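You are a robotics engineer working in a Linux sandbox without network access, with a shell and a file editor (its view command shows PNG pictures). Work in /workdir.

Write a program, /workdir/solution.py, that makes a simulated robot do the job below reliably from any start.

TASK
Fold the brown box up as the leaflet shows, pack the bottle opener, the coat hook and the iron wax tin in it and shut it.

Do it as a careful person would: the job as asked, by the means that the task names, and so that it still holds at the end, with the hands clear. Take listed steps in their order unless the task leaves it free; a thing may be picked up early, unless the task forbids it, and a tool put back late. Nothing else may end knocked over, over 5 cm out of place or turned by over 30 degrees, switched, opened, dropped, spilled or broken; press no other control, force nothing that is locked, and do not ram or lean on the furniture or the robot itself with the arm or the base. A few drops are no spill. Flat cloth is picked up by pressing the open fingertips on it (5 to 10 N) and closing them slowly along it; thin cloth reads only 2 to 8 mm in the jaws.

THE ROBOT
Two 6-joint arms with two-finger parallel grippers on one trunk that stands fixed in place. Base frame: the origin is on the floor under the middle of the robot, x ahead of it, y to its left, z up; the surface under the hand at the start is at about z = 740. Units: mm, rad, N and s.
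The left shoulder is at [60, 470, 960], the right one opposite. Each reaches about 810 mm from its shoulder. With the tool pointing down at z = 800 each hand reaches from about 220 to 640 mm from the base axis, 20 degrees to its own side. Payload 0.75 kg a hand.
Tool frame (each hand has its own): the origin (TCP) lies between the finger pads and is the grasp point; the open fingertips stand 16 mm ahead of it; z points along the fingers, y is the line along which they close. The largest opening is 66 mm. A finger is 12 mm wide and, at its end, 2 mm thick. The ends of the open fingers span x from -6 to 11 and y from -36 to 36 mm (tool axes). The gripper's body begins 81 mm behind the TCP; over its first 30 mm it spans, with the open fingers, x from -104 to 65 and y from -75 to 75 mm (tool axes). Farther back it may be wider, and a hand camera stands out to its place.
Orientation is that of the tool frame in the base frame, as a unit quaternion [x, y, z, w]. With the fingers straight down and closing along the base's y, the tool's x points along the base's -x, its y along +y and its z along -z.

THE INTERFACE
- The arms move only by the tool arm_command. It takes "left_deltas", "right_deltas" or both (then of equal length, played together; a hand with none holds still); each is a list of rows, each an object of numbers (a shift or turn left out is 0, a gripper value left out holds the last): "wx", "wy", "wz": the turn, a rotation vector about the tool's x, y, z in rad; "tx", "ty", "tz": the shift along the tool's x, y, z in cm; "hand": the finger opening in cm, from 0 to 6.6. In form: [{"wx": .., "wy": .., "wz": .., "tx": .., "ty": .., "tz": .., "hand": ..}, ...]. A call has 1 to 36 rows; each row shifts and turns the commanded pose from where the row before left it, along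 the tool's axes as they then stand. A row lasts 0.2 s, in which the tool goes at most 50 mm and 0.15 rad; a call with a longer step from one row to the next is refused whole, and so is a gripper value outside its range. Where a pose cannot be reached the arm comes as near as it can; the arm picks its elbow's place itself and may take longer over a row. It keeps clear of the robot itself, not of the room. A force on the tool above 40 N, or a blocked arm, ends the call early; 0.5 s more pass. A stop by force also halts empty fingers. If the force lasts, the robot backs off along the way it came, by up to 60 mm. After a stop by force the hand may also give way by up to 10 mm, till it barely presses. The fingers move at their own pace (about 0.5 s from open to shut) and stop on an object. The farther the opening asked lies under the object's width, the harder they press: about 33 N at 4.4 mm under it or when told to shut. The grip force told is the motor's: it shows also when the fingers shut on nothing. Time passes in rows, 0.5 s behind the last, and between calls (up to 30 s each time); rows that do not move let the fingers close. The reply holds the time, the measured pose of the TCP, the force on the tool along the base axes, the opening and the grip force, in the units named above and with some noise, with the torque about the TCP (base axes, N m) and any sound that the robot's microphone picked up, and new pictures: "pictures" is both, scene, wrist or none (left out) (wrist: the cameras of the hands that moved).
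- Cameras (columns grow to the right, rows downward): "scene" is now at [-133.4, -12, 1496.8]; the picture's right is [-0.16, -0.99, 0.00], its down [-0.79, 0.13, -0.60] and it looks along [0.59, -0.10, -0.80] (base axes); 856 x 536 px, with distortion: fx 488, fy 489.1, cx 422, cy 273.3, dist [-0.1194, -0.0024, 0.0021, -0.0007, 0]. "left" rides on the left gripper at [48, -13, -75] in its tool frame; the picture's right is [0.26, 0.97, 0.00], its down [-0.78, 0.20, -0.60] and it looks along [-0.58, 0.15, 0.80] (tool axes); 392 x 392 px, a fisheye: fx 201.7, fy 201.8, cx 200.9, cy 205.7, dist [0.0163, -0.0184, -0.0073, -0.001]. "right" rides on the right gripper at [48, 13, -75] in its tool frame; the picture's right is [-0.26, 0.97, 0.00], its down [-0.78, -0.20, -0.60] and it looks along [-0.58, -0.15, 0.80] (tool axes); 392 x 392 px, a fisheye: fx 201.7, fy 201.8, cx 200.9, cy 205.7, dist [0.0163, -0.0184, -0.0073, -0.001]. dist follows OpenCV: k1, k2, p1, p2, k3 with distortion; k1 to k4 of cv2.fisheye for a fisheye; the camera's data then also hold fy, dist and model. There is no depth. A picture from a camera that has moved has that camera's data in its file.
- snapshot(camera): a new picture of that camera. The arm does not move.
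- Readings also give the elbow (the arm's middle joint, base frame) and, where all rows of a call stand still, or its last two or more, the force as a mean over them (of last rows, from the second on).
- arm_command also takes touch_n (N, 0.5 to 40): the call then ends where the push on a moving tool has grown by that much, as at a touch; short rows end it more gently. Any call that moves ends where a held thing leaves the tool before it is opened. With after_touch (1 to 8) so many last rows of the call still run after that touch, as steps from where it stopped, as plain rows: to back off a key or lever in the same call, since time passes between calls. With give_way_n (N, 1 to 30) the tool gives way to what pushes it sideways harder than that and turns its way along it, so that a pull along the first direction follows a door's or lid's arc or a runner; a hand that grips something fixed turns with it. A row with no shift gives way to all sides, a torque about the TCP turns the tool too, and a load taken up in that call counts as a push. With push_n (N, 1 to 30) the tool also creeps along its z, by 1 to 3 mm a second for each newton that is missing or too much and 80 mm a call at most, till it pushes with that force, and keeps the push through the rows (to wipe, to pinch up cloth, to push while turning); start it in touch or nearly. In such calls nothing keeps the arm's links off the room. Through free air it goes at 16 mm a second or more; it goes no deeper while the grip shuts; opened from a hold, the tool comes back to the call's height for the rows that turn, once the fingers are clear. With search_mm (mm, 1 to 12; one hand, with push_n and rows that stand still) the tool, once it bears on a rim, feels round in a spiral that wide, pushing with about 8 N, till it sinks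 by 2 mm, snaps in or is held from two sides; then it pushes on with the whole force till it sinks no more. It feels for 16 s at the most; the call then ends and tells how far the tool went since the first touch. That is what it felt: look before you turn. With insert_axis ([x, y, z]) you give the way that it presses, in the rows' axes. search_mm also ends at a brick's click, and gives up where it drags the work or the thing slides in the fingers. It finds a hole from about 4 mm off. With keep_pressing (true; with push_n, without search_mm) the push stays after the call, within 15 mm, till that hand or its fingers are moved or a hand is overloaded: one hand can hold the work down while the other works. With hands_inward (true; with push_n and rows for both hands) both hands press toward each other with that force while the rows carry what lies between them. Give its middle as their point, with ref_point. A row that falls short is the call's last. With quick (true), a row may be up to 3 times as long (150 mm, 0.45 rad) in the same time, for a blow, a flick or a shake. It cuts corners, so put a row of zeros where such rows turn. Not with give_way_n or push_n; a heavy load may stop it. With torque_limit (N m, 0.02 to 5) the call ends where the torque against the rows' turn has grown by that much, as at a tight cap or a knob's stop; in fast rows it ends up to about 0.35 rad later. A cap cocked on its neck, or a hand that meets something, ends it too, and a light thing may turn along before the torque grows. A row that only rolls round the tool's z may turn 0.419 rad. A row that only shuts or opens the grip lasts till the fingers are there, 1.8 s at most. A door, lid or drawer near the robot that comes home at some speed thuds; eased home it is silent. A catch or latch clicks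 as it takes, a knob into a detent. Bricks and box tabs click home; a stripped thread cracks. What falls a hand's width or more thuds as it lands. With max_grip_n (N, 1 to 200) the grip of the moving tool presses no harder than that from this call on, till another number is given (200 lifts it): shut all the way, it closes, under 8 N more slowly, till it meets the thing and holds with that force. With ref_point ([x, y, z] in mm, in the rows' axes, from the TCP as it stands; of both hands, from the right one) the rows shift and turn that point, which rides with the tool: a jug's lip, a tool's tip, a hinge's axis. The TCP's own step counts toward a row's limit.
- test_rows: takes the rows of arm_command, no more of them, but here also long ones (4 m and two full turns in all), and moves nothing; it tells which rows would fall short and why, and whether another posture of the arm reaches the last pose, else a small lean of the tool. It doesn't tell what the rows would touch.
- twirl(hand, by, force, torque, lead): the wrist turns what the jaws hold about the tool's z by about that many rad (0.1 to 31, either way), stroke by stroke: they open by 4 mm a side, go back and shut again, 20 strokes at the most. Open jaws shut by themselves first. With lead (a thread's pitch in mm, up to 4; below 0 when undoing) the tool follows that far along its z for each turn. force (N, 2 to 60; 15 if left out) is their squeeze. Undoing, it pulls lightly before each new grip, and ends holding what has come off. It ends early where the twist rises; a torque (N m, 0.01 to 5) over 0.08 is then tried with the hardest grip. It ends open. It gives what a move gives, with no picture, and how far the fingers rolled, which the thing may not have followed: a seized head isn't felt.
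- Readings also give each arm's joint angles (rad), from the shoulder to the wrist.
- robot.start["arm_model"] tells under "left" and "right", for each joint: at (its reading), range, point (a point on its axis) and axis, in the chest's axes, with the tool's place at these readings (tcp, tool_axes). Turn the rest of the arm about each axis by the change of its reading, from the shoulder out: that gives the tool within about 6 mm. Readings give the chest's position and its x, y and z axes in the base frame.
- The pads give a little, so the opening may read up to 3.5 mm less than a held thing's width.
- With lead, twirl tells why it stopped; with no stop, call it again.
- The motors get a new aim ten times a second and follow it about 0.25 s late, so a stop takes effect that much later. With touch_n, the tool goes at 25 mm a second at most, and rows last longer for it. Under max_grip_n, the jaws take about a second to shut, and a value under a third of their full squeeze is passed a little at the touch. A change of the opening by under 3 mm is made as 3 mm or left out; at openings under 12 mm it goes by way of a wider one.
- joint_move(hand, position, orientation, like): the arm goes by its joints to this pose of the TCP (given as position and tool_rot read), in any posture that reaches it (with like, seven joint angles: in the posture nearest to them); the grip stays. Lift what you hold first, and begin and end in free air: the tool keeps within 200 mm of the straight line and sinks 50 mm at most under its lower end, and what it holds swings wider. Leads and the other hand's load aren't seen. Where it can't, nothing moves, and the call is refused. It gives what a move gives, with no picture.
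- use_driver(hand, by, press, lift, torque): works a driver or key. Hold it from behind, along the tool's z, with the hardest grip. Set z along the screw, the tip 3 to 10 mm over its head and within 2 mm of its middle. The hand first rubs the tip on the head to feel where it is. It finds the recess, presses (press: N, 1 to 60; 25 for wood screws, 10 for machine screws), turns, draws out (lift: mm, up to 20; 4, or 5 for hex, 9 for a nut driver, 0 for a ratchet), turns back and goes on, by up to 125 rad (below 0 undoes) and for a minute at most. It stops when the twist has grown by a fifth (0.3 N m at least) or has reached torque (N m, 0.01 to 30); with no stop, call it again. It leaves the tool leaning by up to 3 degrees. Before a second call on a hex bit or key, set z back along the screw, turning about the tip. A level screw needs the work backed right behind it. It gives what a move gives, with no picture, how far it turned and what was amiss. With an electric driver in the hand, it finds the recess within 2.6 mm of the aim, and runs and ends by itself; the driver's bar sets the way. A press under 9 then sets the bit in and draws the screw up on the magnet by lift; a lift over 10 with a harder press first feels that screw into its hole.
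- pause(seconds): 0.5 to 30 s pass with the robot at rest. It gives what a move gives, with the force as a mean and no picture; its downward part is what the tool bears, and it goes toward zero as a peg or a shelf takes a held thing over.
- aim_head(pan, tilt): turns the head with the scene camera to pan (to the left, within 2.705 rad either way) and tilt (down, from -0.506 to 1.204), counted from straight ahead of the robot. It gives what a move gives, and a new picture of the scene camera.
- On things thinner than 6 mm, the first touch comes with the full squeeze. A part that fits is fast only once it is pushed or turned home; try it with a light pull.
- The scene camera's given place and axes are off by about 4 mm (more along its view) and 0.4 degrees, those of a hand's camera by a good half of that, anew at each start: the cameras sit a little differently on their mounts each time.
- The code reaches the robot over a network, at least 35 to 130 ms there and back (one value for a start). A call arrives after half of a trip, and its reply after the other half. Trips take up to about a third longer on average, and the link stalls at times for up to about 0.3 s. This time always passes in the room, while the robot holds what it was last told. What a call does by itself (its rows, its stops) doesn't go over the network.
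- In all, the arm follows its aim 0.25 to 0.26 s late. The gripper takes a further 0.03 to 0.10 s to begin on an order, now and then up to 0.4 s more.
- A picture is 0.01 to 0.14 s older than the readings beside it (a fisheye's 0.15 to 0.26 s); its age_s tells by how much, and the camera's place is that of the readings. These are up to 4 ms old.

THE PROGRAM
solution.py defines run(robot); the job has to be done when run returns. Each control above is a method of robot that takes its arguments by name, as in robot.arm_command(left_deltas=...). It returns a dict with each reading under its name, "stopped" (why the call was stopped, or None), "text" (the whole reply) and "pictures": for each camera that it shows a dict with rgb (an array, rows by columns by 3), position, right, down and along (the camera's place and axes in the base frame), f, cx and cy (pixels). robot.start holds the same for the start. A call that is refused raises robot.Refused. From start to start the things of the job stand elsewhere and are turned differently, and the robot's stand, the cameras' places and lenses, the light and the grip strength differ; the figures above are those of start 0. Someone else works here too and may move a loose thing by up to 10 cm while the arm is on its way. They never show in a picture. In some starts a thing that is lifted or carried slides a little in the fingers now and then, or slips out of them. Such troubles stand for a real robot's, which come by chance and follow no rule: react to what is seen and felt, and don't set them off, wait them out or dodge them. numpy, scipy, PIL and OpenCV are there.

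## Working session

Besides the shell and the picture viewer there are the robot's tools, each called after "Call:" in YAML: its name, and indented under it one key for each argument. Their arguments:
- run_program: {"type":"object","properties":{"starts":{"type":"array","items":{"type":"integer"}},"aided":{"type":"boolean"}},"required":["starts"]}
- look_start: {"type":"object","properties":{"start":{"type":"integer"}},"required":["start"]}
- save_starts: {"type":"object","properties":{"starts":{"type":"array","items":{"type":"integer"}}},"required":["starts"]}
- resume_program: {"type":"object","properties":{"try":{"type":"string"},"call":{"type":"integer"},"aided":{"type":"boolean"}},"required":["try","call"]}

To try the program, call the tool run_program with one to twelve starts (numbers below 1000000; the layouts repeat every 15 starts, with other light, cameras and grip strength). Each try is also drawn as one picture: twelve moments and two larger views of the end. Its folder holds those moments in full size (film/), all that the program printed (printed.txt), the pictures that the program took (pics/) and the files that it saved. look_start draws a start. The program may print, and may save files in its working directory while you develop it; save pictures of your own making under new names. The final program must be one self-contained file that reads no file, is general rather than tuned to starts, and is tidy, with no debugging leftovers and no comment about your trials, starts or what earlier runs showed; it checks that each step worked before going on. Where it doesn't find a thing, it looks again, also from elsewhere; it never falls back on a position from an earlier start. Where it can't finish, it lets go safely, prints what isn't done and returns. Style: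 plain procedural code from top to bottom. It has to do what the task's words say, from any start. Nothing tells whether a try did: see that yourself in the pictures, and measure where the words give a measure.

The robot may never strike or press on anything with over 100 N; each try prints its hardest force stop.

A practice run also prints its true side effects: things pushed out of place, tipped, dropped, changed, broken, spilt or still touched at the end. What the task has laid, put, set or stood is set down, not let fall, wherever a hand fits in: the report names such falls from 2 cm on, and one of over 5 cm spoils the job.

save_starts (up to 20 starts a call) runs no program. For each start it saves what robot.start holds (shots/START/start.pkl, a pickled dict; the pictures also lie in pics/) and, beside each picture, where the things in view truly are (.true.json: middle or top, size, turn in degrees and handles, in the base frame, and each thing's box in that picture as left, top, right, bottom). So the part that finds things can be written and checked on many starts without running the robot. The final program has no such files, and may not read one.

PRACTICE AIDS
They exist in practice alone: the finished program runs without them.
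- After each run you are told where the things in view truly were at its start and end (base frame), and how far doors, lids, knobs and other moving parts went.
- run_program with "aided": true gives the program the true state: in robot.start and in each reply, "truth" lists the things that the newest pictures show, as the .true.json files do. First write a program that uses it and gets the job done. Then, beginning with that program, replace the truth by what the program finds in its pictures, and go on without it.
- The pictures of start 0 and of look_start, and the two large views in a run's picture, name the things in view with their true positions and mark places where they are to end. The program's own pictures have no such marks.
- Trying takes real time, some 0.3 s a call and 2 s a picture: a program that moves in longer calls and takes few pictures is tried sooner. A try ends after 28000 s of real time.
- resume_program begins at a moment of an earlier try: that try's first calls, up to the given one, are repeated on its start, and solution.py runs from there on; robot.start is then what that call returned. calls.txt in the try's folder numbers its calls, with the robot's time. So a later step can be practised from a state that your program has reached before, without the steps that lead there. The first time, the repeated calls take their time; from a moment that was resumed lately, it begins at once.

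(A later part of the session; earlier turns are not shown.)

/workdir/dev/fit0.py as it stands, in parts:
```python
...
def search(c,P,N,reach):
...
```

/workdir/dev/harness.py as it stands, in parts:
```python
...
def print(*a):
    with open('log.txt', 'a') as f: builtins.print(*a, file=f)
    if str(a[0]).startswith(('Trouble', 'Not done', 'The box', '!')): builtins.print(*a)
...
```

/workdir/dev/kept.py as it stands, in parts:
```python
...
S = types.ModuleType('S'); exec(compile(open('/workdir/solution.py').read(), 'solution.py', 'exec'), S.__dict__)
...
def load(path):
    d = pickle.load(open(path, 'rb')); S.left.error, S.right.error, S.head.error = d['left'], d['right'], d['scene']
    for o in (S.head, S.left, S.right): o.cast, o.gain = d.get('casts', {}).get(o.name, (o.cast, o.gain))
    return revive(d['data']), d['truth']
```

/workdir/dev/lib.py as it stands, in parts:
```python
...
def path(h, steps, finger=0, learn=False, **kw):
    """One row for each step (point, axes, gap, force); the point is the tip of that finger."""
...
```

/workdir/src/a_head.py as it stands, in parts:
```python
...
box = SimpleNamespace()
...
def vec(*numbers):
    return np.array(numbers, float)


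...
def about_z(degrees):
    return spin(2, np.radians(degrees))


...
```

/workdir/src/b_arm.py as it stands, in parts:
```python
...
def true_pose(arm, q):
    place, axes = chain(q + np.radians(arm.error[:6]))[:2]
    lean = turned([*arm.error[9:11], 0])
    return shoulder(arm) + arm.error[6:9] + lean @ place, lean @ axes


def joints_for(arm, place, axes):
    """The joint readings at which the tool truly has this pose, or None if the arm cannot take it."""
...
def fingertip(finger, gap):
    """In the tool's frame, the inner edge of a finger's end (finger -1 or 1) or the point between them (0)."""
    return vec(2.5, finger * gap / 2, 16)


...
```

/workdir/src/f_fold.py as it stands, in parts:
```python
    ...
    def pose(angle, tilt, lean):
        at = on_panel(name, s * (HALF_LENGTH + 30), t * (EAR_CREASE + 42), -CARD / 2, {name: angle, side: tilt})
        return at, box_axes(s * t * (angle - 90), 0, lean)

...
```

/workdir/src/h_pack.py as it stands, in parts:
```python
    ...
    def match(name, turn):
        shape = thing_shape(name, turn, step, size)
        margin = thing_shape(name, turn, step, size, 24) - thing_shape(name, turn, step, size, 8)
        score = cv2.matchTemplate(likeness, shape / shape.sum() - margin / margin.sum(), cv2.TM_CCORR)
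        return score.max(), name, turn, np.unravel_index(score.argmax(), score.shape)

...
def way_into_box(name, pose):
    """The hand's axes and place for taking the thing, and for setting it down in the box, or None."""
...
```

```bash
cd /workdir; sed -n '594,612p' runs/083_start1017/calls.txt | cut -c1-200; cat dev/show_like.py; cat dev/kept.py; ls runs/083_start1017/film runs/083_start1017/pics | head -40; grep -h " set \| inside " runs/08[23]_start*/log.txt | cut -c1-120 | head -130
```

```text
594 1088.3 s snapshot
595 1091.6 s arm_command
596 1097.8 s arm_command
597 1099.0 s arm_command
598 1100.5 s arm_command
599 1101.7 s arm_command
600 1103.3 s pause
601 1104.7 s arm_command
602 1112.6 s arm_command
603 1113.8 s arm_command
604 1115.6 s arm_command
605 1117.0 s arm_command
606 1118.2 s arm_command
607 1119.3 s pause
608 1120.5 s arm_command
609 1121.5 s arm_command
610 1122.6 s pause
611 1122.7 s snapshot
612 1123.8 s pause
import sys; sys.path.insert(0,'/workdir/dev')
from things_eval import *
ims=[]
for f in sys.argv[1:]:
    v,T=load('runs/'+f+'.pkl'); setbox(T['brown box']); kind=f.split('_')[-1]
    if kind=='seen': v=v[0][0]
    ins=[n for n in S.THINGS if n in T and S.off_box(S.vec(*T[n]['centre'][:2]))<0]; on=[n for n in S.THINGS if n in T and n not in ins]
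    if kind=='close':
        tip=S.true_pose(S.right,v.q); at=tip[0]+tip[1]@S.fingertip(0,0)
        n=min(on or ins,key=lambda n:np.linalg.norm(at[:2]-T[n]['centre'][:2])); a=[n],S.around(S.vec(*T[n]['centre'][:2]),150),False
    else: a=(on,S.BESIDE_BOX,False) if kind=='seen' else (ins,S.around(S.box.pose,85),True)
    r=S.find_things(v,*a); print(f,{k:(round(float(s),2),p.round()) for k,(s,p) in r.items()})
    rgb=np.dstack([S.from_above(v,v.rgb[...,c],1.5,749,a[1])[0] for c in (2,1,0)])
    L=S.DEV.like0 if hasattr(S.DEV,'like0') else S.DEV.like
    ims.append(np.vstack([cv2.resize(rgb,(330,330)).astype(np.uint8),np.dstack([cv2.resize(L[48:-48,48:-48],(330,330))*255]*3).astype(np.uint8)]))
cv2.imwrite('/workdir/pics/closes.png',np.hstack(ims))
"""Load kept views for offline work."""
import sys, pickle, types, numpy as np, cv2
S = types.ModuleType('S'); exec(compile(open('/workdir/solution.py').read(), 'solution.py', 'exec'), S.__dict__)
def revive(x):
    if isinstance(x, types.SimpleNamespace) and hasattr(x, 'rgb'):
        S.job.reply = None; arm = getattr(S, x.arm) if x.arm else None
        old = S.read_joints, S.read_gap; S.read_joints = lambda a: x.q; S.read_gap = lambda a: getattr(x, 'gap', 66.0)
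        blur = cv2.GaussianBlur; cv2.GaussianBlur = lambda im, *a: im
        v = S.make_view(dict(rgb=x.rgb, position=x.place, right=x.axes[:, 0], down=x.axes[:, 1], along=x.axes[:, 2], f=x.focal[0], fy=x.focal[1], cx=x.middle[0], cy=x.middle[1], dist=x.lens), arm)
        S.read_joints, S.read_gap = old; cv2.GaussianBlur = blur
        return v
    if isinstance(x, (list, tuple)): return [revive(y) for y in x]
    return x
def reset():
    for o, n in ((S.head, 6), (S.left, 17), (S.right, 17)): o.error, o.cast, o.gain = np.zeros(n), 0.0, 1.0
reset()
def load(path):
    d = pickle.load(open(path, 'rb')); S.left.error, S.right.error, S.head.error = d['left'], d['right'], d['scene']
    for o in (S.head, S.left, S.right): o.cast, o.gain = d.get('casts', {}).get(o.name, (o.cast, o.gain))
    return revive(d['data']), d['truth']
runs/083_start1017/film:
00_0s.png
01_104s.png
02_320s.png
03_594s.png
04_806s.png
05_946s.png
06_1058s.png
07_1133s.png
08_1227s.png
09_1314s.png
10_1340s.png
11_1355s.png

runs/083_start1017/pics:
000_left.json
000_left.png
000_right.json
000_right.png
000_scene.json
000_scene.png
003_scene.json
003_scene.png
004_scene.json
004_scene.png
006_scene.json
006_scene.png
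008_scene.json
008_scene.png
011_left.json
011_left.png
015_left.json
015_left.png
018_left.json
018_left.png
022_left.json
022_left.png
026_left.json
026_left.png
029_left.json
#635 set 15.6 [-2.  -2.3 -1.1] 
#641 inside 0.71 [297.5  45.5  88. ] [299.  46.  90.] 
#658 set 4.5 [-2.5 -1.1 -1.2] 
#676 set 4.5 [ 0.4 -5.1 -1.2] 
#682 inside 0.76 [375.3  39.5 270.5] [374.2  46.3 -89.5] 
#699 set 47.4 [-2.7 -3.6 -0.6] 
#705 inside 0.55 [376.9  75.6 358. ] [346.5  24.1  90.5] 
#696 set 15.5 [-1.9  0.4 -1. ] 
#702 inside 0.90 [297.3  46.5  91. ] [298.7  46.5  90.7] 
#719 set 4.3 [-0.2 -4.5 -1.1] 
#725 inside 0.82 [371.6  44.9 272. ] [372.   47.4 -88.9] 
#742 set 47.1 [-2.8 -4.  -0.7] 
#748 inside 0.59 [343.2  17.8 358. ] [344.5  24.8  91.1] 
#744 set 15.6 [-1.5 -3.4 -0.7] 
#750 inside 0.88 [296.   42.   89.5] [297.4  45.3  90.3] 
#767 set 4.3 [-2.6 -1.5 -1.5] 
#785 set 4.3 [-2.  -2.  -0.7] 
#791 inside 0.80 [370.2  42.3 272. ] [373.7  46.2 -89.2] 
#808 set 46.4 [-1.3 -2.3 -2.1] 
#814 inside 0.86 [343.3  18.2 358. ] [346.1  23.8  90.8] box=340,42,0/0/0
#662 set 15.5 [-0.7 -1.   1.6] 
#668 inside 0.85 [298.2  45.5  89.5] [298.2  46.1  89.8] 
#685 set 4.3 [-2.2 -0.6 -0.9] 
#691 inside 0.83 [372.3  47.2 270.5] [374.3  46.4 -89.7] 
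#709 set 47.5 [-1.5 -0.3 -0.3] 
#715 inside 0.53 [345.5  23.3 358. ] [346.6  24.3  90.3] 
#691 set 15.6 [-1.4 -2.6 -1.6] 
#697 inside 0.90 [296.4  43.5  91. ] [299.3  46.2  90.9] 
#714 set 4.6 [-1.2 -2.3 -1.8] 
#720 inside 0.85 [369.7  50.8 270.5] [373.1  47.4 -89. ] 
#737 set 47.4 [-1.2 -2.2 -1.7] 
#743 inside 0.72 [344.1  23.8 358. ] [345.4  24.9  91. ] 
#671 set 15.5 [-2.  -0.5 -0.7] 
#677 inside 0.88 [295.2  47.4  91. ] [296.7  47.5  90.5] 
#647 set 15.6 [-1.3 -2.  -0.8] 
#653 inside 0.89 [297.9  41.   91. ] [299.4  46.9  90.8] box=342,40,0/0/0
#659 set 15.7 [-1.6 -2.3  0.1] 
#665 inside 0.86 [295.9  39.5  91. ] [298.9  42.6  90.5] 
#682 set 4.3 [-2.6 -2.3 -1.2] 
#688 inside 0.82 [370.1  38.3 272. ] [373.5  43.5 -89.6] 
#705 set 47.3 [-1.3 -1.4  0. ] 
#711 inside 0.87 [344.6  18.8 358. ] [345.7  21.4  90.3] 
#637 set 15.5 [-0.1 -1.5  0.9] 
#643 inside 0.89 [298.1  40.1  89.5] [298.1  43.6  90. ] box=341,36,0/-1/0
#666 set 4.3 [-0.6 -1.1 -0.2] 
#672 inside 0.83 [370.3  44.4 272. ] [372.2  43.9 -89.3] 
#690 set 45.9 [-1.3 -2.1 -2.2] 
#696 inside 0.62 [344.7  19.  358. ] [344.4  21.5  90.7] box=342,36,0/-1/0
#606 set 15.5 [-1.8 -0.9 -1.7] 
#612 inside 0.89 [300.2  42.5  89.5] [301.6  44.   90.6] box=342,37,0/0/0
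#619 set 15.6 [ 0.4 -2.2 -1.6] 
#625 inside 0.89 [296.3  42.7  91. ] [296.3  45.8  90.4] 
#642 set 4.6 [-2.5 -3.6 -1.3] 
#648 inside 0.82 [367.4  48.5 270.5] [370.9  46.2 -89.5] 
#665 set 47.5 [-1.5 -2.5 -1.3] 
#671 inside 0.71 [342.1  20.  358. ] [343.3  24.   90.6] back=38.0
#612 set 15.7 [-0.3 -1.6 -0.9] 
#618 inside 0.89 [299.2  44.7  91. ] [300.6  46.2  90.6] back=38.8
#635 set 4.3 [-2.3 -1.5 -2. ] 
#641 inside 0.86 [370.8  48.8 270.5] [375.8  46.7 -89.3] 
#658 set 46.3 [-1.9 -4.  -2.7] 
#664 inside 0.77 [343.8  17.3 120. ] [348.   24.3  90.6] box=344,43,0/0/0
#605 set 15.5 [ 1.3  9.1 21.5] box=324,84,0/5/0 back=36.7 front=90.6 inner=96.5 lid=-0.5 top=82.6
#611 inside 0.55 [293.9  10.4 267.5] [299.9  46.4  90.6] box=324,80,0/4/0 back=35.4 front=89.5
#644 set 4.3 [-0.1 -1.8 -2.5] 
#650 inside 0.76 [377.3  53.7 270.5] [376.2  46.9 -89.6] 
#667 set 47.3 [ 0.9 -1.3 -0.8] 
#673 inside 0.89 [349.4  20.7  40. ] [349.   24.7  90.4] 
#624 set 15.5 [-0.  -2.  -0.2] box=338,45,0/1/0 back=38.6
#630 inside 0.91 [297.5  44.1  91. ] [297.4  45.8  90.4] 
#647 set 4.3 [-1.2 -0.9 -2.9] 
#653 inside 0.84 [366.5  54.7 273.5] [368.3  53.4 -87.7] 
#670 set 46.2 [-0.9 -1.9 -2.2] 
#676 inside 0.84 [337.8  27.7  40. ] [341.   30.3  92.3] 
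#613 set 15.5 [-1.  -1.  -1.5] 
#619 inside 0.81 [296.3  44.9  91. ] [297.7  46.4  90.6] box=341,40,0/0/0
#636 set 4.3 [-1.5 -2.9 -1.5] 
#642 inside 0.82 [368.5  40.5 270.5] [371.9  46.  -89.2] 
#659 set 47.2 [-1.  -3.  -1.9] 
#665 inside 0.77 [342.9  19.6  43. ] [344.2  23.7  90.8] 
#865 set 15.5 [ 0.  -2.3 -1.4] 
#871 inside 0.89 [298.2  42.9  91. ] [298.1  45.6  91. ] 
#888 set 4.5 [-1.1  0.   2.1] 
#906 set 4.5 [-2.  -1.8 -2.3] 
#912 inside 0.84 [371.6  45.7 272. ] [373.5  46.9 -88.7] 
#929 set 46.7 [-1.6 -0.6 -1.9] 
#935 inside 0.86 [341.4  21.7  40. ] [345.8  24.3  91.3] box=341,43,0/1/0
#636 set 15.6 [-0.5 -2.6 -0.6] 
#642 inside 0.90 [299.2  40.6  91. ] [299.1  44.7  91.1] 
#659 set 4.3 [-1.7 -1.2 -1. ] 
#665 inside 0.83 [370.   44.7 272. ] [373.4  45.7 -89. ] 
#682 set 47.5 [-1.5 -2.3  0.1] 
#688 inside 0.82 [343.1  17.8 120. ] [345.9  23.3  91. ] 
#741 set 15.8 [-2.4 -1.5 -1.8] 
#747 inside 0.89 [297.4  40.9  91. ] [300.3  45.4  90.5] 
#764 set 4.5 [-2.2 -2.5  0.5] 
#782 set 4.5 [-1.7 -0.4  0.1] 
#788 inside 0.83 [372.3  46.9 272. ] [375.7  46.4 -89.1] 
#805 set 47.8 [-2.6 -0.8 -0.2] 
#811 inside 0.82 [342.2  21.6   0. ] [348.   24.1  90.8] 
#597 set 15.5 [ 0.1 -1.2 -1. ] 
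#603 inside 0.87 [300.7  45.3  89.5] [300.6  48.3  90.7] box=340,41,0/0/0
#620 set 4.4 [-0.1 -1.7 -1.8] 
#626 inside 0.84 [374.1  49.5 272. ] [374.5  49.3 -88.5] 
#643 set 47.4 [-1.2 -4.2  0. ] 
#649 inside 0.88 [345.6  20.8 176. ] [347.1  26.4  91.6] 
```

```bash
cd /workdir; cat > /tmp/sw.py <<'E'
import sys; sys.path.insert(0,'/workdir/dev')
from kept import *
np.set_printoptions(precision=1,suppress=True,linewidth=200)
v,T=load('runs/083_start1017/0594_seen.pkl'); S.box.pose=v[1]; S.box.folds=v[2]
print({k:(t['centre'],t.get('yaw')) for k,t in T.items() if 'brown box ' not in k})
name='bottle opener'; pose=S.vec(630.5,-166,14.5)
b,ba,e,ea=S.way_into_box(name,pose)
print(b,ba,e,ea,sep='\n')
q0=S.joints_for(S.right,b+S.vec(0,0,72)-ba@S.fingertip(0,0),ba); q1=S.joints_for(S.right,e+S.vec(0,0,68)-ea@S.fingertip(0,0),ea)
print(q0,q1)
pts=[ba.T@(S.vec(*pose[:2],743)+S.about_z(pose[2])@S.vec(s,0,0)-b) for s in (-59,58)]
for t in np.linspace(0,1,21):
    p,a=S.true_pose(S.right,q0+t*(q1-q0)); tip=p+a@S.fingertip(0,0)
    print(f'{t:.2f}',tip,*(tip+a@x for x in pts))
v,T=load('runs/083_start1017/0611_packed.pkl')
print({k:(t['centre'],t.get('yaw'),t.get('tilt')) for k,t in T.items() if 'brown box ' not in k})
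v,T=load('runs/083_start1017/0678_seen.pkl')
print({k:(t['centre'],t.get('yaw'),t.get('tilt')) for k,t in T.items() if 'brown box ' not in k})
E
python3 /tmp/sw.py; python3 dev/show_like.py 083_start1017/0611_packed 083_start1017/0650_packed 083_start1017/0673_packed
```

```text
{'brown box': ([345.0, 44.0, 741.0], 0.0), 'bottle opener': ([628.0, -167.0, 748.0], 15.0), 'coat hook': ([582.0, -328.0, 749.0], -23.0), 'iron wax tin': ([488.0, -208.0, 749.0], 119.0), 'scrap tray': ([477.0, -730.0, 752.0], -90.0), 'leaflet': ([750.0, 152.0, 873.0], -93.0)}
[ 633.4 -165.2  743. ]
[[ 0.9  0.3  0.3]
 [ 0.2 -1.   0.1]
 [ 0.3  0.  -1. ]]
[299.8  49.4 746. ]
[[-0.   1.  -0. ]
 [ 1.   0.   0.3]
 [ 0.3  0.  -1. ]]
[ 0.5  1.   0.8 -0.1  1.1 -2.8] [1.1 0.7 1.3 0.2 0.8 2.6]
0.00 [ 633.4 -165.2  815. ] [ 573.4 -180.8  815. ] [ 686.7 -151.5  815. ]
0.05 [ 620.7 -148.9  814.7] [ 558.8 -150.5  815.9] [ 675.7 -147.6  813.7]
0.10 [ 607.3 -133.2  814.4] [ 546.7 -120.8  818.4] [ 661.1 -144.2  810.9]
0.15 [ 593.3 -118.   814.1] [537.3 -92.5 822.1] [ 642.9 -140.6  806.9]
0.20 [ 578.5 -103.4  813.7] [530.3 -66.6 826.7] [ 621.3 -136.   802.1]
0.25 [563.2 -89.2 813.3] [525.4 -43.6 831.7] [ 596.7 -129.6  797. ]
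0.30 [547.3 -75.6 813. ] [522.1 -24.2 836.7] [ 569.7 -121.2  791.9]
0.35 [530.9 -62.5 812.7] [519.6  -8.6 841.1] [ 540.9 -110.3  787.5]
0.40 [514.1 -49.9 812.5] [517.3   3.  844.6] [511.2 -96.9 784. ]
0.45 [496.9 -37.9 812.3] [514.4  10.6 846.8] [481.4 -80.9 781.8]
0.50 [479.4 -26.4 812.3] [509.9  14.5 847.4] [452.4 -62.7 781.1]
0.55 [461.8 -15.5 812.3] [503.3  15.2 846.5] [424.9 -42.8 781.9]
0.60 [443.9  -5.3 812.4] [493.9  13.1 844.2] [399.6 -21.6 784.2]
0.65 [425.9   4.3 812.5] [481.1   9.  840.5] [377.    0.1 787.7]
0.70 [407.9  13.2 812.8] [464.6   3.7 836. ] [357.6  21.5 792.2]
0.75 [389.9  21.3 813. ] [444.5  -2.  830.9] [341.4  41.9 797.1]
0.80 [371.8  28.6 813.3] [420.7  -7.4 825.8] [328.4  60.5 802.1]
0.85 [353.8  35.1 813.5] [393.8 -11.6 821.2] [318.3  76.5 806.7]
0.90 [335.8  40.7 813.7] [364.3 -14.2 817.5] [310.5  89.5 810.4]
0.95 [317.8  45.5 813.9] [332.9 -14.6 815. ] [304.4  98.9 812.9]
1.00 [299.8  49.4 814. ] [300.5 -12.6 814. ] [299.3 104.4 814. ]
{'brown box': ([324.0, 80.0, 741.0], 4.0, 0), 'bottle opener': ([298.0, 50.0, 776.0], 90.0, 32), 'coat hook': ([582.0, -328.0, 749.0], -23.0, 0), 'iron wax tin': ([488.0, -208.0, 749.0], 119.0, 0), 'scrap tray': ([477.0, -730.0, 752.0], -90.0, 0), 'leaflet': ([750.0, 152.0, 873.0], -93.0, 0)}
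{'brown box': ([344.0, 44.0, 741.0], 0.0, 0), 'bottle opener': ([287.0, 18.0, 775.0], 89.0, 31), 'coat hook': ([374.0, 48.0, 752.0], -90.0, 0), 'iron wax tin': ([348.0, 26.0, 752.0], -150.0, 0), 'scrap tray': ([477.0, -730.0, 752.0], -90.0, 0), 'leaflet': ([750.0, 152.0, 873.0], -93.0, 0)}
083_start1017/0611_packed {'bottle opener': (0.64, array([297.,  43.,  88.]))}
083_start1017/0650_packed {'coat hook': (0.75, array([378.,  53., 270.])), 'bottle opener': (0.69, array([302.,  14.,  67.]))}
083_start1017/0673_packed {'iron wax tin': (0.89, array([350.,  20.,  64.])), 'coat hook': (0.8, array([380.,  47., 270.])), 'bottle opener': (0.57, array([261.,  47.,   3.]))}
```

View /workdir/pics/closes.png

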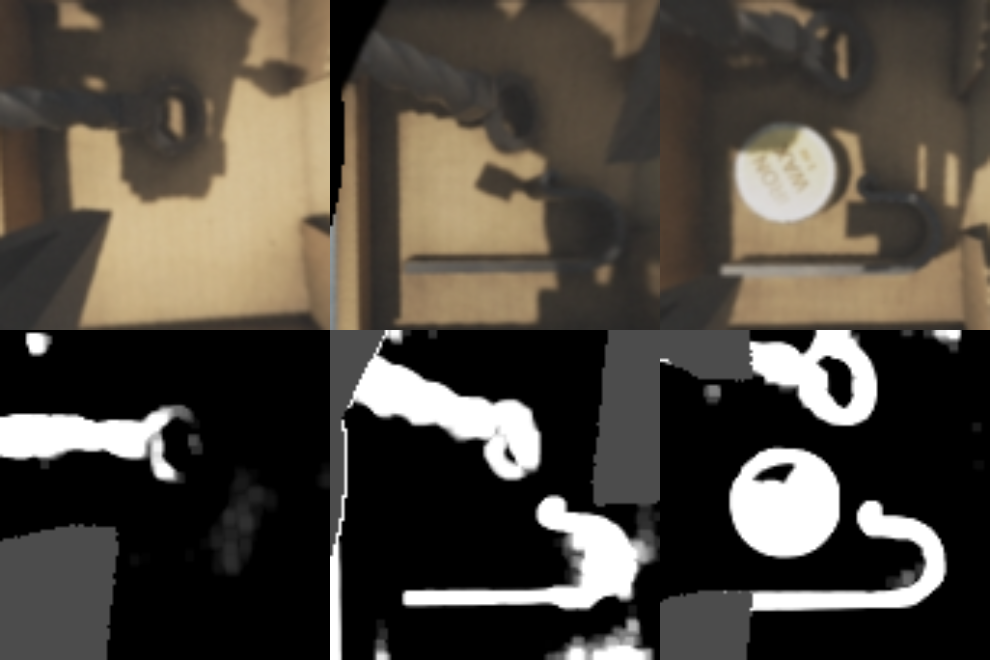

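```bash
cd /workdir; grep -n "MARK 7" -A150 runs/083_start1046/log.txt | cut -c1-170 | sed -n '30,150p'
```

```text
225- 497l [-98 208 2] e[-1 0 -0] F18 g65.6/0 
226- 498l [-98 208 2] e[6 0 -0] F15 g44.8/4 box=387,77,1/3/0 nw=47.8
227- 499l [-86 208 11] e[-3 0 -1] F28 g39.5/0 nw=76.7
228- 500l [-79 208 16] e[-4 -0 0] F25 g38.6/0 nw=93.4
229- 501l [-76 208 13] e[-2 -0 -1] F25 g26.1/0 nw=113.4
230- 502l [-71 208 9] e[-3 -0 0] F22 g15.4/0 nw=131.1
231- 503l [-68 208 6] e[-4 -1 1] F29 g8.6/11 nw=152.8
232-#509 seen 486 0.014 0.89 [392.6  74.2   3.1] near wing:93.3 box=390,76,1/3/0 nw=90.9
233-#512 seen 487 0.014 0.89 [392.3  74.1   3. ] far wing:-0.1 
234-#521 seen 354 0.011 0.74 [366.2  56.9   0.6] box=363,59,1/0/0
235-CURL far wing inset 22 stage 0 fold -0 lean 0
236- 525l [98 212 2] e[0 1 -1] F27 g65.9/0 
237- 526l [98 212 2] e[0 0 -1] F26 g65.9/1 
238- 527l [98 212 2] e[1 1 -0] F26 g65.9/0 
239- 528l [98 212 2] e[1 0 -0] F26 g65.9/0 
240- 529l [98 212 1] e[1 0 -0] F25 g65.9/0 
241-   tips 2.4786860228806518 -0.2885358152218487 -2.8/0.40
242- 530l [98 212 1] e[1 0 -0] F26 g63.4/9 box=364,59,1/0/0
243- 531l [97 212 2] e[2 0 -1] F17 g63.0/10 fw=3.6
244- 532l [86 212 26] e[-4 2 -6] F26 g44.5/0 box=365,59,1/0/0 fw=0.2
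245-#538 seen 503 0.012 0.93 [360.1  60.   -1.3] far wing:1.2 box=358,62,1/-1/0
246-CURL far wing inset 22 stage 0 fold 1 lean 0
247- 542l [98 216 2] e[1 -0 -1] F28 g65.9/0 
248- 543l [98 216 2] e[1 -1 -1] F25 g65.9/1 
249- 544l [98 216 2] e[1 -1 -0] F25 g65.9/0 
250- 545l [98 216 2] e[1 -1 -0] F25 g65.9/0 
251- 546l [98 216 1] e[1 -1 -0] F25 g65.9/0 
252- 547l [98 216 1] e[1 -1 -0] F27 g65.9/0 
253-   tips 2.2854032908229556 -0.5859556611724202 -3.2/0.75
254- 548l [98 216 1] e[3 -1 -0] F27 g62.1/9 box=360,62,1/-1/0
255- 549l [97 216 2] e[4 -1 -0] F18 g61.8/9 fw=3.4
256- 550l [87 216 26] e[-2 0 -6] F22 g44.2/0 box=361,62,1/-1/0 fw=0.2
257-#556 seen 544 0.011 0.94 [355.4  63.8  -2.8] far wing:0.6 box=353,66,1/-3/0
258-Trouble in folding the wings: the box is out of the left hand's reach
259-#556 where ['fold_wings:1025', 'fold_over:864', 'curl:810', 'least_lean:309'] 
260-#563 seen 550 0.013 0.94 [355.7  63.5  -2.5] far wing:0.7 
261-#572 seen 350 0.011 0.74 [366.5  55.    0.7] box=363,57,0/1/0
262-CURL far wing inset 22 stage 0 fold 1 lean 0
263- 576l [98 212 2] e[-0 0 -0] F24 g65.9/0 box=363,57,1/1/0
264- 577l [98 212 2] e[0 0 -0] F23 g65.9/1 
265- 578l [98 212 2] e[0 -0 -0] F24 g65.9/0 
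266- 579l [98 212 2] e[0 0 -0] F26 g65.9/0 
267- 580l [98 212 1] e[0 -0 -0] F26 g65.9/0 
268- 581l [98 212 1] e[0 -0 -0] F24 g65.9/1 
269-   tips 2.28586866912201 -0.4828530161847766 -3.2/0.44
270- 582l [98 212 1] e[2 -0 -0] F25 g62.7/9 box=365,58,1/0/0
271- 583l [96 212 2] e[3 -0 0] F16 g62.6/9 fw=3.5
272- 584l [86 212 26] e[-3 1 -6] F21 g45.0/0 fw=0.2
273-#585 held box=364,58,1/0/0
274-#590 seen 526 0.011 0.93 [358.8  58.9  -1.3] far wing:1.1 box=357,61,1/-1/0
275-CURL far wing inset 22 stage 0 fold 1 lean 0
276- 594l [98 216 2] e[1 1 -0] F27 g65.9/0 
277- 595l [98 216 2] e[1 0 -0] F25 g65.9/0 
278- 596l [98 216 2] e[1 0 -0] F25 g65.9/0 
279- 597l [98 216 2] e[1 0 -0] F26 g65.9/1 
280- 598l [98 216 1] e[1 0 -0] F24 g65.9/0 
281- 599l [98 216 1] e[1 -0 -0] F26 g65.9/0 
282-   tips 2.25108856341069 -0.5296723686246878 -3.2/0.38
283- 600l [98 216 1] e[2 -0 -0] F25 g62.1/9 box=359,61,1/-1/0
284- 601l [96 216 2] e[4 -0 0] F17 g61.8/9 fw=3.6
285- 602l [86 216 26] e[-2 2 -5] F22 g47.5/0 fw=0.2
286-#608 seen 539 0.010 0.94 [352.2  63.2  -2.9] far wing:0.9 box=350,65,1/-3/0
287-Trouble in folding the wings: the box is out of the left hand's reach
288-#608 where ['fold_wings:1025', 'fold_over:864', 'curl:810', 'least_lean:309'] 
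289-#615 seen 559 0.012 0.94 [352.4  62.9  -2.7] far wing:0.6 
290-#624 seen 375 0.010 0.74 [365.6  56.1   0.3] box=363,59,1/0/0
291-CURL far wing inset 22 stage 0 fold 1 lean 0
292- 628l [98 212 2] e[1 0 -0] F27 g65.9/0 
293- 629l [98 212 2] e[1 -0 -1] F24 g65.9/0 
294- 630l [98 212 2] e[1 -0 -1] F24 g65.9/0 
295- 631l [98 212 2] e[1 -0 -1] F25 g65.9/1 
296- 632l [98 212 1] e[1 -0 -1] F25 g65.9/0 
297- 633l [98 212 1] e[1 -0 -0] F24 g65.9/0 
298- 634l [98 212 1] e[1 -0 -0] F25 g65.8/0 
299-   tips 2.2543883292978535 -0.6906728704116176 -3.6/1.04
300- 635l [98 212 1] e[3 -0 -0] F22 g60.2/9 box=365,59,1/0/0
301- 636l [97 212 2] e[4 -0 -0] F17 g60.0/10 fw=3.2
302- 637l [88 212 25] e[-1 2 -5] F20 g45.9/0 fw=0.2
303-#638 held box=364,59,1/0/0
304-#643 seen 531 0.012 0.94 [357.5  59.9  -1.9] far wing:1.5 box=355,62,1/-2/0
305-CURL far wing inset 22 stage 0 fold 2 lean 0
306- 647l [98 216 2] e[1 0 -0] F27 g65.9/1 
307- 648l [98 216 2] e[1 0 -0] F26 g65.9/0 
308- 649l [98 216 2] e[1 0 -1] F27 g65.9/1 
309- 650l [98 216 2] e[1 -0 -0] F26 g65.9/0 
310- 651l [98 216 1] e[1 -0 -0] F24 g65.9/0 
311- 652l [98 216 1] e[2 -0 -0] F25 g65.9/0 
312-   tips 2.337652224470844 -0.6249341419778602 -3.2/0.94
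313- 653l [98 216 1] e[3 0 -0] F25 g61.9/8 box=357,62,1/-2/0
314- 654l [97 216 2] e[4 0 0] F16 g61.8/10 fw=3.3
315- 655l [87 216 26] e[-2 1 -6] F24 g44.5/0 box=358,62,1/-2/0 fw=0.2
316-#661 seen 532 0.011 0.94 [352.4  63.9  -3.6] far wing:0.9 box=350,66,1/-3/0
317-Trouble in folding the wings: the box is out of the left hand's reach
318-#661 where ['fold_wings:1025', 'fold_over:864', 'curl:810', 'least_lean:309'] 
319-#668 seen 571 0.013 0.94 [352.6  63.6  -3.4] far wing:0.8 
320-#677 seen 362 0.011 0.74 [366.4  54.7   0.2] box=363,57,1/0/0
321-CURL far wing inset 22 stage 0 fold 1 lean 0
322- 681l [98 212 2] e[1 0 -1] F26 g65.9/0 
323- 682l [98 212 2] e[1 -0 -0] F25 g65.9/0 
324- 683l [98 212 2] e[0 -1 -0] F22 g65.9/1 
325- 684l [98 212 2] e[0 -1 -0] F22 g65.9/0 
326- 685l [98 212 1] e[0 -1 -0] F23 g65.9/0 
327- 686l [98 212 1] e[1 -1 0] F23 g65.6/0 box=364,57,1/0/0
328-   tips 2.6920233343178097 -0.33722689767500924 -3.2/1.04
329- 687l [98 212 1] e[2 -1 -0] F24 g62.2/9 box=365,57,1/0/0
330- 688l [96 212 2] e[4 -1 0] F16 g62.1/9 fw=3.5
331- 689l [87 212 26] e[-3 1 -6] F22 g44.5/0 box=366,57,1/0/0 fw=0.2
332-#695 seen 517 0.012 0.93 [360.3  57.9  -1.2] far wing:1.6 box=358,60,1/-1/0
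333-CURL far wing inset 22 stage 0 fold 2 lean 0
334- 699l [98 216 2] e[2 -1 -0] F26 g65.9/0 
335- 700l [98 216 2] e[2 -1 -0] F24 g65.9/0 
336- 701l [98 216 2] e[2 -1 -0] F23 g65.9/0 
337- 702l [98 216 2] e[2 -1 -0] F23 g65.9/0 
338- 703l [98 216 1] e[2 -1 -0] F24 g65.9/0 
339- 704l [98 216 1] e[2 -1 -0] F23 g65.9/1 
340-   tips 2.1955781213290493 -0.6754587274111827 -3.2/0.57
341- 705l [98 216 1] e[4 -1 -0] F23 g61.4/9 box=361,60,1/-1/0
342- 706l [98 216 2] e[4 -1 -0] F17 g61.4/8 fw=3.0
343- 707l [88 216 25] e[-2 0 -5] F20 g47.0/0 fw=0.2
344-#713 seen 537 0.011 0.94 [354.   62.1  -3.2] far wing:1.3 box=352,64,1/-3/0
345-Trouble in folding the wings: the box is out of the left hand's reach
```

```bash
cd /workdir; cat dev/curls.py; python3 dev/curls.py runs/083_start* 2>&1 | cut -c1-250 | head -60
```

```text
import sys,re
for d in sys.argv[2:]:
    print('==',d)
    cur=None; n=0
    def out():
        global n
        if cur and n<int(sys.argv[1].split('@')[1] if '@' in sys.argv[1] else 99): print(cur); n+=1
    for l in open(d+'/log.txt'):
        l=l.rstrip()
        if l.startswith('CURL'):
            out()
            cur=l[5:].replace('inset ','i').replace('stage ','s').replace('fold ','f').replace('lean ','l')+':' if re.search(sys.argv[1].split('@')[0],l) else None; done=False
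        elif cur and done: 
            if ' seen ' in l and done==1: cur+=' => '+' '.join(re.findall(r'(?:inner|top|near|far|nw|fw|flap|front|wing)[=:]\S+',l)); done=2
        elif cur and l.startswith('   tips'):
            w=l.split(); cur=re.sub(r' \(.*?\)','',cur)+' (%.1f %.1f%s)'%(float(w[1]),float(w[2]),' @'+w[3] if len(w)>3 else '')
        elif cur and re.match(r' \d+l ',l):
            m=re.match(r' \d+l \[.*?\] e\[(.*?)\] F(\S+) g(\S+) ?(.*)',l)
            rest=re.sub(r'box=\S+','',m[4]); rest=' '.join(x.split('.')[0] for x in re.findall(r'(?:inner|top|near|far|nw|fw|flap|front)=\S+',rest)).replace('inner=','i').replace('top=','t').replace('front=','f')
            if rest or float(m[3].split('/')[0])<63: cur+=' |%s %s'%(m[3],rest)
        elif cur and ' seen ' in l:
            cur+=' => '+' '.join(re.findall(r'(?:inner|top|near|far|nw|fw|flap|front|wing)[=:]\S+',l)); done=2
    out()
== runs/083_start1017
== runs/083_start1032
== runs/083_start1035
== runs/083_start1046
== runs/083_start1049
== runs/083_start11
== runs/083_start30
```

```bash
cd /workdir; cat > dev/stage0.py <<'E'
import sys,re,glob
pat=sys.argv[1]
for d in sorted(sum((glob.glob('/workdir/runs/'+p) for p in sys.argv[2:]),[])):
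    try: L=open(d+'/log.txt').read().split('\n')
    except: continue
    for i,l in enumerate(L):
        if l.startswith('CURL') and re.search(pat,l) and 'stage 0' in l:
            j=next((k for k in range(i,min(i+16,len(L))) if L[k].startswith('   tips')),None)
            if j is None: continue
            w=L[j].split(); s=f"{d.split('/')[-1]:14s} {l.split('fold')[1]:12s} ({float(w[1]):.1f} {float(w[2]):.1f} {w[3]})"
            for k in range(j+1,j+4):
                m=re.match(r' \d+l \[(.*?)\] e\[(.*?)\] F(\S+) g(\S+) ?(.*)',L[k])
                if m: s+=f" | e[{m[2]}] F{m[3]} {m[4]} "+' '.join(re.findall(r'(?:inner|top|near|far|nw|fw)=\S+',m[5]))
            print(s)
E
python3 dev/stage0.py 'far wing' '078_*' '082_*' '083_*' | cut -c1-190
```

```text
078_start31     0 lean 0    (2.1 -0.8 -3.2/1.03) | e[2 -0 -0] F23 60.9/9  | e[4 -0 -0] F14 60.7/9 fw=3.9 | e[-5 2 -6] F25 45.0/0 fw=10.3
078_start31     9 lean 0    (2.1 -0.6 -2.8/0.61) | e[2 1 -1] F24 60.7/9  | e[4 1 -1] F14 60.3/10 fw=13.9 | e[-2 2 -5] F20 44.7/7 fw=78.4
078_start32     0 lean 0    (2.2 -0.4 -3.6/0.37) | e[3 -2 -0] F23 61.7/10  | e[4 -2 0] F15 61.4/10 fw=3.1 | e[-6 2 -7] F24 44.8/0 fw=8.4
078_start32     9 lean 0    (2.4 -0.4 -3.6/1.09) | e[4 -1 0] F23 61.3/10  | e[4 -2 1] F14 61.0/10 fw=11.1 | e[-3 1 -7] F19 40.8/0 fw=47.3
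078_start32     29 lean 0   (2.5 1.7 -1.6/0.00) | e[-4 -2 -1] F28 54.4/9  | e[-3 -1 -0] F18 44.8/4 fw=54.2 | e[-1 0 -2] F28 40.0/0 fw=97.3
078_start34     1 lean 0    (2.1 -0.7 -3.2/1.17) | e[1 -1 -1] F25 61.2/9  | e[3 -1 -0] F17 61.0/10 fw=3.2 | e[-5 0 -6] F23 45.1/0 fw=7.7
078_start34     8 lean 0    (2.1 -0.5 -2.4/0.38) | e[-1 1 -1] F25 61.2/10  | e[2 1 -1] F16 61.0/9 fw=11.2 | e[-3 1 -5] F22 46.5/4 fw=75.7
078_start34     21 lean 0   (2.1 0.8 -1.6/0.00) | e[-4 -1 -1] F27 45.5/7 fw=45.8 | e[2 -1 -1] F16 43.5/0 fw=52.2 | e[-0 1 -1] F28 41.2/0 fw=91.8
078_start35     -0 lean 0   (1.6 -1.1 -2.4/0.61) | e[-1 1 -1] F25 64.6/11  | e[-0 1 -1] F17 64.6/10 fw=3.0 | e[-6 2 -8] F27 45.8/0 fw=2.1
078_start35     3 lean 0    (1.9 -0.8 -2.8/0.62) | e[1 1 -1] F22 61.0/10  | e[3 1 -0] F15 60.7/10 fw=5.7 | e[-4 3 -8] F19 39.1/5 fw=51.6
078_start35     24 lean 0   (1.8 0.1 -1.6/0.00) | e[-4 -1 -1] F28 58.4/12  | e[-0 -1 -1] F17 55.0/9 fw=33.5 | e[-3 0 -5] F23 41.9/0 fw=89.7
078_start37     -0 lean 0   (1.6 -1.3 -2.8/0.37) | e[-0 -0 -1] F25 62.6/9  | e[1 -0 -1] F17 62.6/9 fw=4.0 | e[-8 -0 -7] F23 44.5/0 fw=9.9
078_start37     9 lean 0    (1.5 -1.4 -2.8/0.28) | e[1 1 -1] F23 62.2/9  | e[3 1 -1] F16 61.9/9 fw=13.6 | e[-5 0 -6] F22 46.2/5 fw=82.0
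078_start37     28 lean 0   (1.9 0.4 -1.6/0.00) | e[-6 -1 -2] F28 45.2/7 fw=49.7 | e[2 -1 -1] F15 42.5/0 fw=57.3 | e[-0 -1 -2] F29 40.5/0 fw=96.4
078_start38     2 lean 0    (3.0 0.2 -2.8/0.79) | e[1 -0 -0] F25 61.2/9  | e[3 -0 0] F16 61.0/9 fw=3.6 | e[-5 1 -6] F27 44.6/0 fw=7.3
078_start38     8 lean 0    (2.8 0.0 -2.8/1.15) | e[2 -0 0] F24 60.6/8  | e[4 -0 0] F16 60.4/9 fw=10.2 | e[-0 0 -4] F22 46.2/5 fw=74.3
078_start42     0 lean 0    (2.7 0.2 -2.4/0.36) | e[-0 -1 -0] F25 62.7/11  | e[1 -1 -0] F16 62.4/10 fw=3.5 | e[-6 -1 -7] F25 44.2/0 fw=6.8
078_start42     7 lean 0    (2.3 -0.1 -2.4/0.70) | e[-0 -1 -1] F25 62.7/10  | e[1 -1 -0] F17 62.7/10 fw=9.6 | e[-1 -0 -6] F18 45.9/2 fw=70.9
078_start42     30 lean 0   (2.6 1.0 -1.6/0.00) | e[-7 -1 -1] F29 46.9/8 fw=47.9 | e[1 -1 -0] F16 43.6/1 fw=56.1 | e[-1 1 -2] F26 39.9/0 fw=97.4
078_start44     1 lean 0    (2.5 -0.2 -2.4/0.84) | e[-0 -2 -0] F27 62.5/12  | e[1 -2 0] F18 62.3/11 fw=3.8 | e[-7 -1 -6] F25 45.5/0 fw=10.4
078_start44     11 lean 0   (2.5 -0.1 -2.0/0.41) | e[-2 -1 -1] F26 63.6/11  | e[-1 -1 -0] F17 63.4/10 fw=13.6 | e[-5 -1 -6] F19 44.9/2 fw=77.4
082_start1013   -0 lean 0   (3.2 0.2 -3.2/1.19) | e[1 -1 0] F25 60.6/10  | e[4 -1 1] F16 60.6/11 fw=2.8 | e[-7 1 -6] F24 43.2/0 fw=10.5
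082_start1013   10 lean 0   (2.7 0.0 -2.8/0.74) | e[0 -1 -0] F26 60.0/10  | e[3 -1 1] F15 59.7/10 fw=14.2 | e[-5 -1 -6] F19 42.0/0 fw=33.8
082_start1019   0 lean 0    (2.7 0.1 -2.8/0.52) | e[2 -1 0] F23 60.1/9  | e[4 -1 1] F16 59.8/9 fw=3.9 | e[-6 1 -5] F29 44.6/0 fw=4.8
082_start1019   5 lean 0    (3.1 0.3 -3.2/1.19) | e[2 -1 0] F23 60.5/10  | e[4 -1 0] F17 60.1/9 fw=7.7 | e[-2 0 -4] F22 46.8/4 fw=70.1
082_start1028   1 lean 0    (2.7 0.0 -2.8/0.50) | e[2 -0 0] F25 62.2/8  | e[4 -0 1] F16 61.9/8 fw=3.8 | e[-4 1 -5] F27 46.4/0 fw=4.9
082_start1028   5 lean 0    (2.7 -0.0 -2.8/1.03) | e[2 1 0] F25 62.2/9  | e[4 1 0] F18 61.9/8 fw=7.9 | e[-2 2 -4] F21 47.5/6 fw=74.3
082_start1029   1 lean 0    (2.2 -0.5 -3.2/0.80) | e[2 -1 -0] F24 60.8/10  | e[4 -1 -0] F16 60.5/9 fw=3.7 | e[-4 0 -6] F24 46.1/0 
082_start1029   5 lean 0    (2.3 -0.5 -3.2/0.87) | e[3 -2 -0] F23 60.8/9  | e[4 -2 0] F18 60.8/8 fw=6.7 | e[-0 -1 -4] F23 47.2/6 fw=69.2
082_start1030   -0 lean 0   (3.1 0.6 -2.4/0.47) | e[1 -1 0] F26 62.6/10  | e[2 -1 1] F16 62.3/10 fw=3.9 | e[-7 1 -6] F24 44.2/0 fw=8.7
082_start1030   10 lean 0   (2.9 0.4 -2.4/0.49) | e[-1 -2 0] F26 62.3/10  | e[1 -2 1] F17 62.1/10 fw=12.4 | e[-5 1 -7] F17 41.6/0 fw=32.5
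082_start1046   -0 lean 0   (2.3 -0.4 -2.8/0.61) | e[0 -2 -0] F26 64.3/9  | e[1 -1 -0] F19 64.3/9 fw=3.6 | e[-5 1 -7] F25 46.1/0 fw=0.2
082_start1046   0 lean 0    (2.2 -0.6 -3.2/1.01) | e[1 -1 -0] F25 62.7/8  | e[2 -1 0] F17 62.6/10 fw=3.2 | e[-4 1 -7] F24 44.6/0 fw=0.2
082_start1046   1 lean 0    (2.4 -0.3 -3.2/0.48) | e[3 -1 -0] F22 60.5/9  | e[4 -1 -0] F15 60.3/8 fw=3.3 | e[-5 2 -6] F23 44.3/0 fw=5.8
082_start1046   5 lean 0    (2.2 -0.6 -2.8/0.60) | e[0 -1 -0] F25 62.7/8  | e[2 -1 0] F18 62.6/9 fw=9.1 | e[-2 1 -5] F20 47.7/4 fw=74.2
082_start1049   5 lean 0    (2.7 0.3 -2.4/0.26) | e[-1 -2 -0] F23 63.8/9  | e[-0 -2 -0] F17 63.6/9 fw=3.7 | e[-7 -1 -7] F24 45.1/0 fw=0.2
082_start1049   2 lean 0    (2.7 0.0 -2.8/1.33) | e[1 -2 -0] F23 61.2/8  | e[3 -2 0] F15 61.0/9 fw=3.6 | e[-6 -0 -5] F24 45.6/0 
082_start1049   6 lean 0    (2.5 -0.1 -2.4/0.75) | e[-0 -2 -0] F23 62.4/9  | e[1 -2 0] F16 62.2/9 fw=7.1 | e[-3 -0 -4] F19 47.8/8 fw=70.8
082_start1052   -0 lean 0   (2.2 -0.8 -3.6/1.29) | e[2 -1 -0] F23 61.9/10  | e[4 -1 0] F15 61.9/9 fw=3.3 | e[-6 2 -7] F24 46.6/0 fw=8.8
082_start1052   8 lean 0    (2.1 -0.7 -3.2/0.64) | e[1 -1 -0] F22 60.5/9  | e[4 -1 0] F14 60.1/9 fw=12.4 | e[-4 1 -6] F22 46.4/2 fw=76.5
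082_start1053   1 lean 0    (2.1 -0.6 -3.6/0.84) | e[4 -3 0] F20 61.1/10  | e[4 -3 0] F14 60.7/9 fw=3.3 | e[-5 1 -5] F21 45.9/0 fw=8.6
082_start1053   10 lean 0   (2.1 -0.7 -2.8/0.96) | e[1 -1 -1] F26 62.0/9  | e[3 -1 -0] F18 62.0/9 fw=12.3 | e[-3 0 -5] F19 46.5/6 fw=79.9
082_start30     0 lean 0    (2.3 -0.3 -2.8/1.01) | e[1 -3 -0] F23 62.9/9  | e[2 -3 -0] F13 62.5/9 fw=3.4 | e[-6 -1 -7] F24 45.1/0 fw=14.4
082_start30     15 lean 0   (2.1 -0.6 -2.8/1.10) | e[3 -0 -0] F24 60.3/9  | e[4 -0 -0] F18 59.9/10 fw=18.3 | e[-4 -0 -6] F22 42.9/0 fw=88.6
082_start40     0 lean 0    (2.6 -0.0 -2.4/0.50) | e[0 -1 -0] F27 62.9/10  | e[2 -1 0] F17 62.9/9 fw=3.7 | e[-5 -1 -7] F21 44.2/0 fw=12.8
082_start40     12 lean 0   (2.5 -0.0 -2.4/0.25) | e[0 -1 -0] F23 61.9/10  | e[2 -1 0] F15 61.7/10 fw=15.9 | e[-4 -2 -6] F17 44.4/0 fw=78.6
083_start1000   1 lean 0    (2.6 0.1 -2.4/0.58) | e[-0 -1 -0] F24 63.0/8  | e[1 -1 0] F16 62.8/9 fw=4.0 | e[-7 -0 -6] F25 46.4/0 fw=9.4
083_start1000   11 lean 0   (2.9 0.2 -2.8/1.05) | e[1 -2 -0] F24 61.6/9  | e[3 -2 0] F17 61.4/9 fw=12.6 | e[-4 -0 -5] F21 46.3/4 fw=79.3
083_start1017   1 lean 0    (1.9 -0.8 -2.4/0.42) | e[0 -0 -1] F24 61.7/9  | e[2 -0 -1] F16 61.6/9 fw=3.7 | e[-6 1 -6] F23 46.1/0 fw=9.9
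083_start1017   10 lean 0   (1.9 -0.9 -3.2/1.06) | e[3 -1 -1] F23 60.2/10  | e[3 -1 -0] F14 59.9/9 fw=13.1 | e[-4 0 -5] F20 45.6/1 fw=77.9
083_start1017   25 lean 0   (1.8 0.2 -1.6/0.00) | e[-5 -1 -1] F29 45.1/8 fw=49.5 | e[3 -1 -1] F14 42.6/0 fw=56.7 | e[-2 1 -1] F29 40.7/0 fw=94.5
083_start1032   1 lean 0    (2.0 -0.8 -3.2/1.33) | e[3 0 -1] F23 61.4/9  | e[4 0 -0] F15 61.1/10 fw=3.6 | e[-5 1 -6] F25 45.0/0 fw=10.8
083_start1032   12 lean 0   (2.2 -0.8 -3.2/1.51) | e[3 -0 -1] F24 60.5/9  | e[4 -0 -0] F15 60.5/9 fw=14.0 | e[-3 -0 -6] F21 45.0/1 fw=80.9
083_start1032   25 lean 0   (1.8 0.5 -1.6/0.00) | e[-5 -1 -1] F29 45.3/8 fw=52.0 | e[3 -0 -0] F16 42.8/0 fw=58.7 | e[-1 1 -1] F32 40.9/0 fw=97.2
083_start1035   0 lean 0    (1.7 -1.0 -2.8/0.83) | e[1 -1 -1] F20 63.4/9  | e[3 -1 -0] F16 63.4/8 fw=3.7 | e[-6 1 -7] F26 46.9/0 fw=8.8
083_start1035   9 lean 0    (1.8 -1.0 -3.2/1.20) | e[2 -1 -1] F24 62.7/9  | e[3 -1 -0] F16 62.4/8 fw=11.9 | e[-4 1 -6] F23 46.5/6 fw=80.1
083_start1046   -0 lean 0   (2.5 -0.3 -2.8/0.40) | e[1 0 -0] F26 63.4/9  | e[2 0 -1] F17 63.0/10 fw=3.6 | e[-4 2 -6] F26 44.5/0 fw=0.2
083_start1046   1 lean 0    (2.3 -0.6 -3.2/0.75) | e[3 -1 -0] F27 62.1/9  | e[4 -1 -0] F18 61.8/9 fw=3.4 | e[-2 0 -6] F22 44.2/0 fw=0.2
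083_start1046   1 lean 0    (2.3 -0.5 -3.2/0.44) | e[2 -0 -0] F25 62.7/9  | e[3 -0 0] F16 62.6/9 fw=3.5 | e[-3 1 -6] F21 45.0/0 fw=0.2
083_start1046   1 lean 0    (2.3 -0.5 -3.2/0.38) | e[2 -0 -0] F25 62.1/9  | e[4 -0 0] F17 61.8/9 fw=3.6 | e[-2 2 -5] F22 47.5/0 fw=0.2
083_start1046   1 lean 0    (2.3 -0.7 -3.6/1.04) | e[3 -0 -0] F22 60.2/9  | e[4 -0 -0] F17 60.0/10 fw=3.2 | e[-1 2 -5] F20 45.9/0 fw=0.2
083_start1046   2 lean 0    (2.3 -0.6 -3.2/0.94) | e[3 0 -0] F25 61.9/8  | e[4 0 0] F16 61.8/10 fw=3.3 | e[-2 1 -6] F24 44.5/0 fw=0.2
083_start1046   1 lean 0    (2.7 -0.3 -3.2/1.04) | e[2 -1 -0] F24 62.2/9  | e[4 -1 0] F16 62.1/9 fw=3.5 | e[-3 1 -6] F22 44.5/0 fw=0.2
083_start1046   2 lean 0    (2.2 -0.7 -3.2/0.57) | e[4 -1 -0] F23 61.4/9  | e[4 -1 -0] F17 61.4/8 fw=3.0 | e[-2 0 -5] F20 47.0/0 fw=0.2
083_start1046   1 lean 0    (2.3 -0.5 -3.2/0.23) | e[1 -1 -0] F23 61.4/9  | e[3 -1 0] F15 61.1/10 fw=3.4 | e[-4 1 -5] F21 46.7/0 fw=1.8
083_start1046   3 lean 0    (2.1 -0.7 -3.2/0.32) | e[2 0 -0] F24 61.9/10  | e[4 0 0] F16 61.8/9 fw=4.8 | e[-1 2 -4] F19 48.2/7 fw=68.0
083_start1049   1 lean 0    (2.8 0.2 -2.4/0.58) | e[0 -2 -0] F25 62.9/9  | e[2 -2 1] F17 62.9/9 fw=3.9 | e[-6 -1 -5] F24 47.5/0 
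083_start1049   4 lean 0    (3.0 0.5 -2.4/0.84) | e[1 -2 -0] F23 62.6/9  | e[2 -2 0] F16 62.4/9 fw=7.7 | e[-3 0 -5] F21 48.2/6 fw=71.5
083_start11     1 lean 0    (2.1 -0.5 -2.8/0.44) | e[-0 -2 -1] F27 64.0/10  | e[1 -2 -1] F18 63.8/10 fw=2.9 | e[-5 -1 -6] F25 46.5/0 fw=0.2
083_start11     1 lean 0    (2.0 -0.7 -2.8/0.63) | e[1 -2 -1] F26 63.2/11  | e[2 -2 -0] F18 63.0/10 fw=3.0 | e[-5 -1 -7] F22 43.8/0 fw=0.2
083_start11     1 lean 0    (2.1 -0.6 -2.8/0.71) | e[1 -1 -1] F26 62.5/11  | e[3 -0 -0] F16 62.2/10 fw=3.5 | e[-4 1 -7] F21 43.5/0 
083_start11     4 lean 0    (2.0 -0.8 -3.2/0.84) | e[3 -2 -0] F23 61.0/10  | e[4 -2 -0] F16 60.8/12 fw=6.6 | e[-2 -0 -5] F20 46.0/1 fw=63.0
083_start30     0 lean 0    (2.0 -0.6 -2.8/0.59) | e[2 -0 -1] F24 61.0/10  | e[4 -0 -0] F16 61.0/9 fw=3.8 | e[-6 1 -6] F30 46.2/0 fw=12.6
083_start30     14 lean 0   (2.1 -0.4 -2.8/0.87) | e[1 -0 -1] F24 61.0/9  | e[4 -0 -0] F16 60.7/9 fw=16.1 | e[-4 -0 -6] F24 45.1/1 fw=84.1
```

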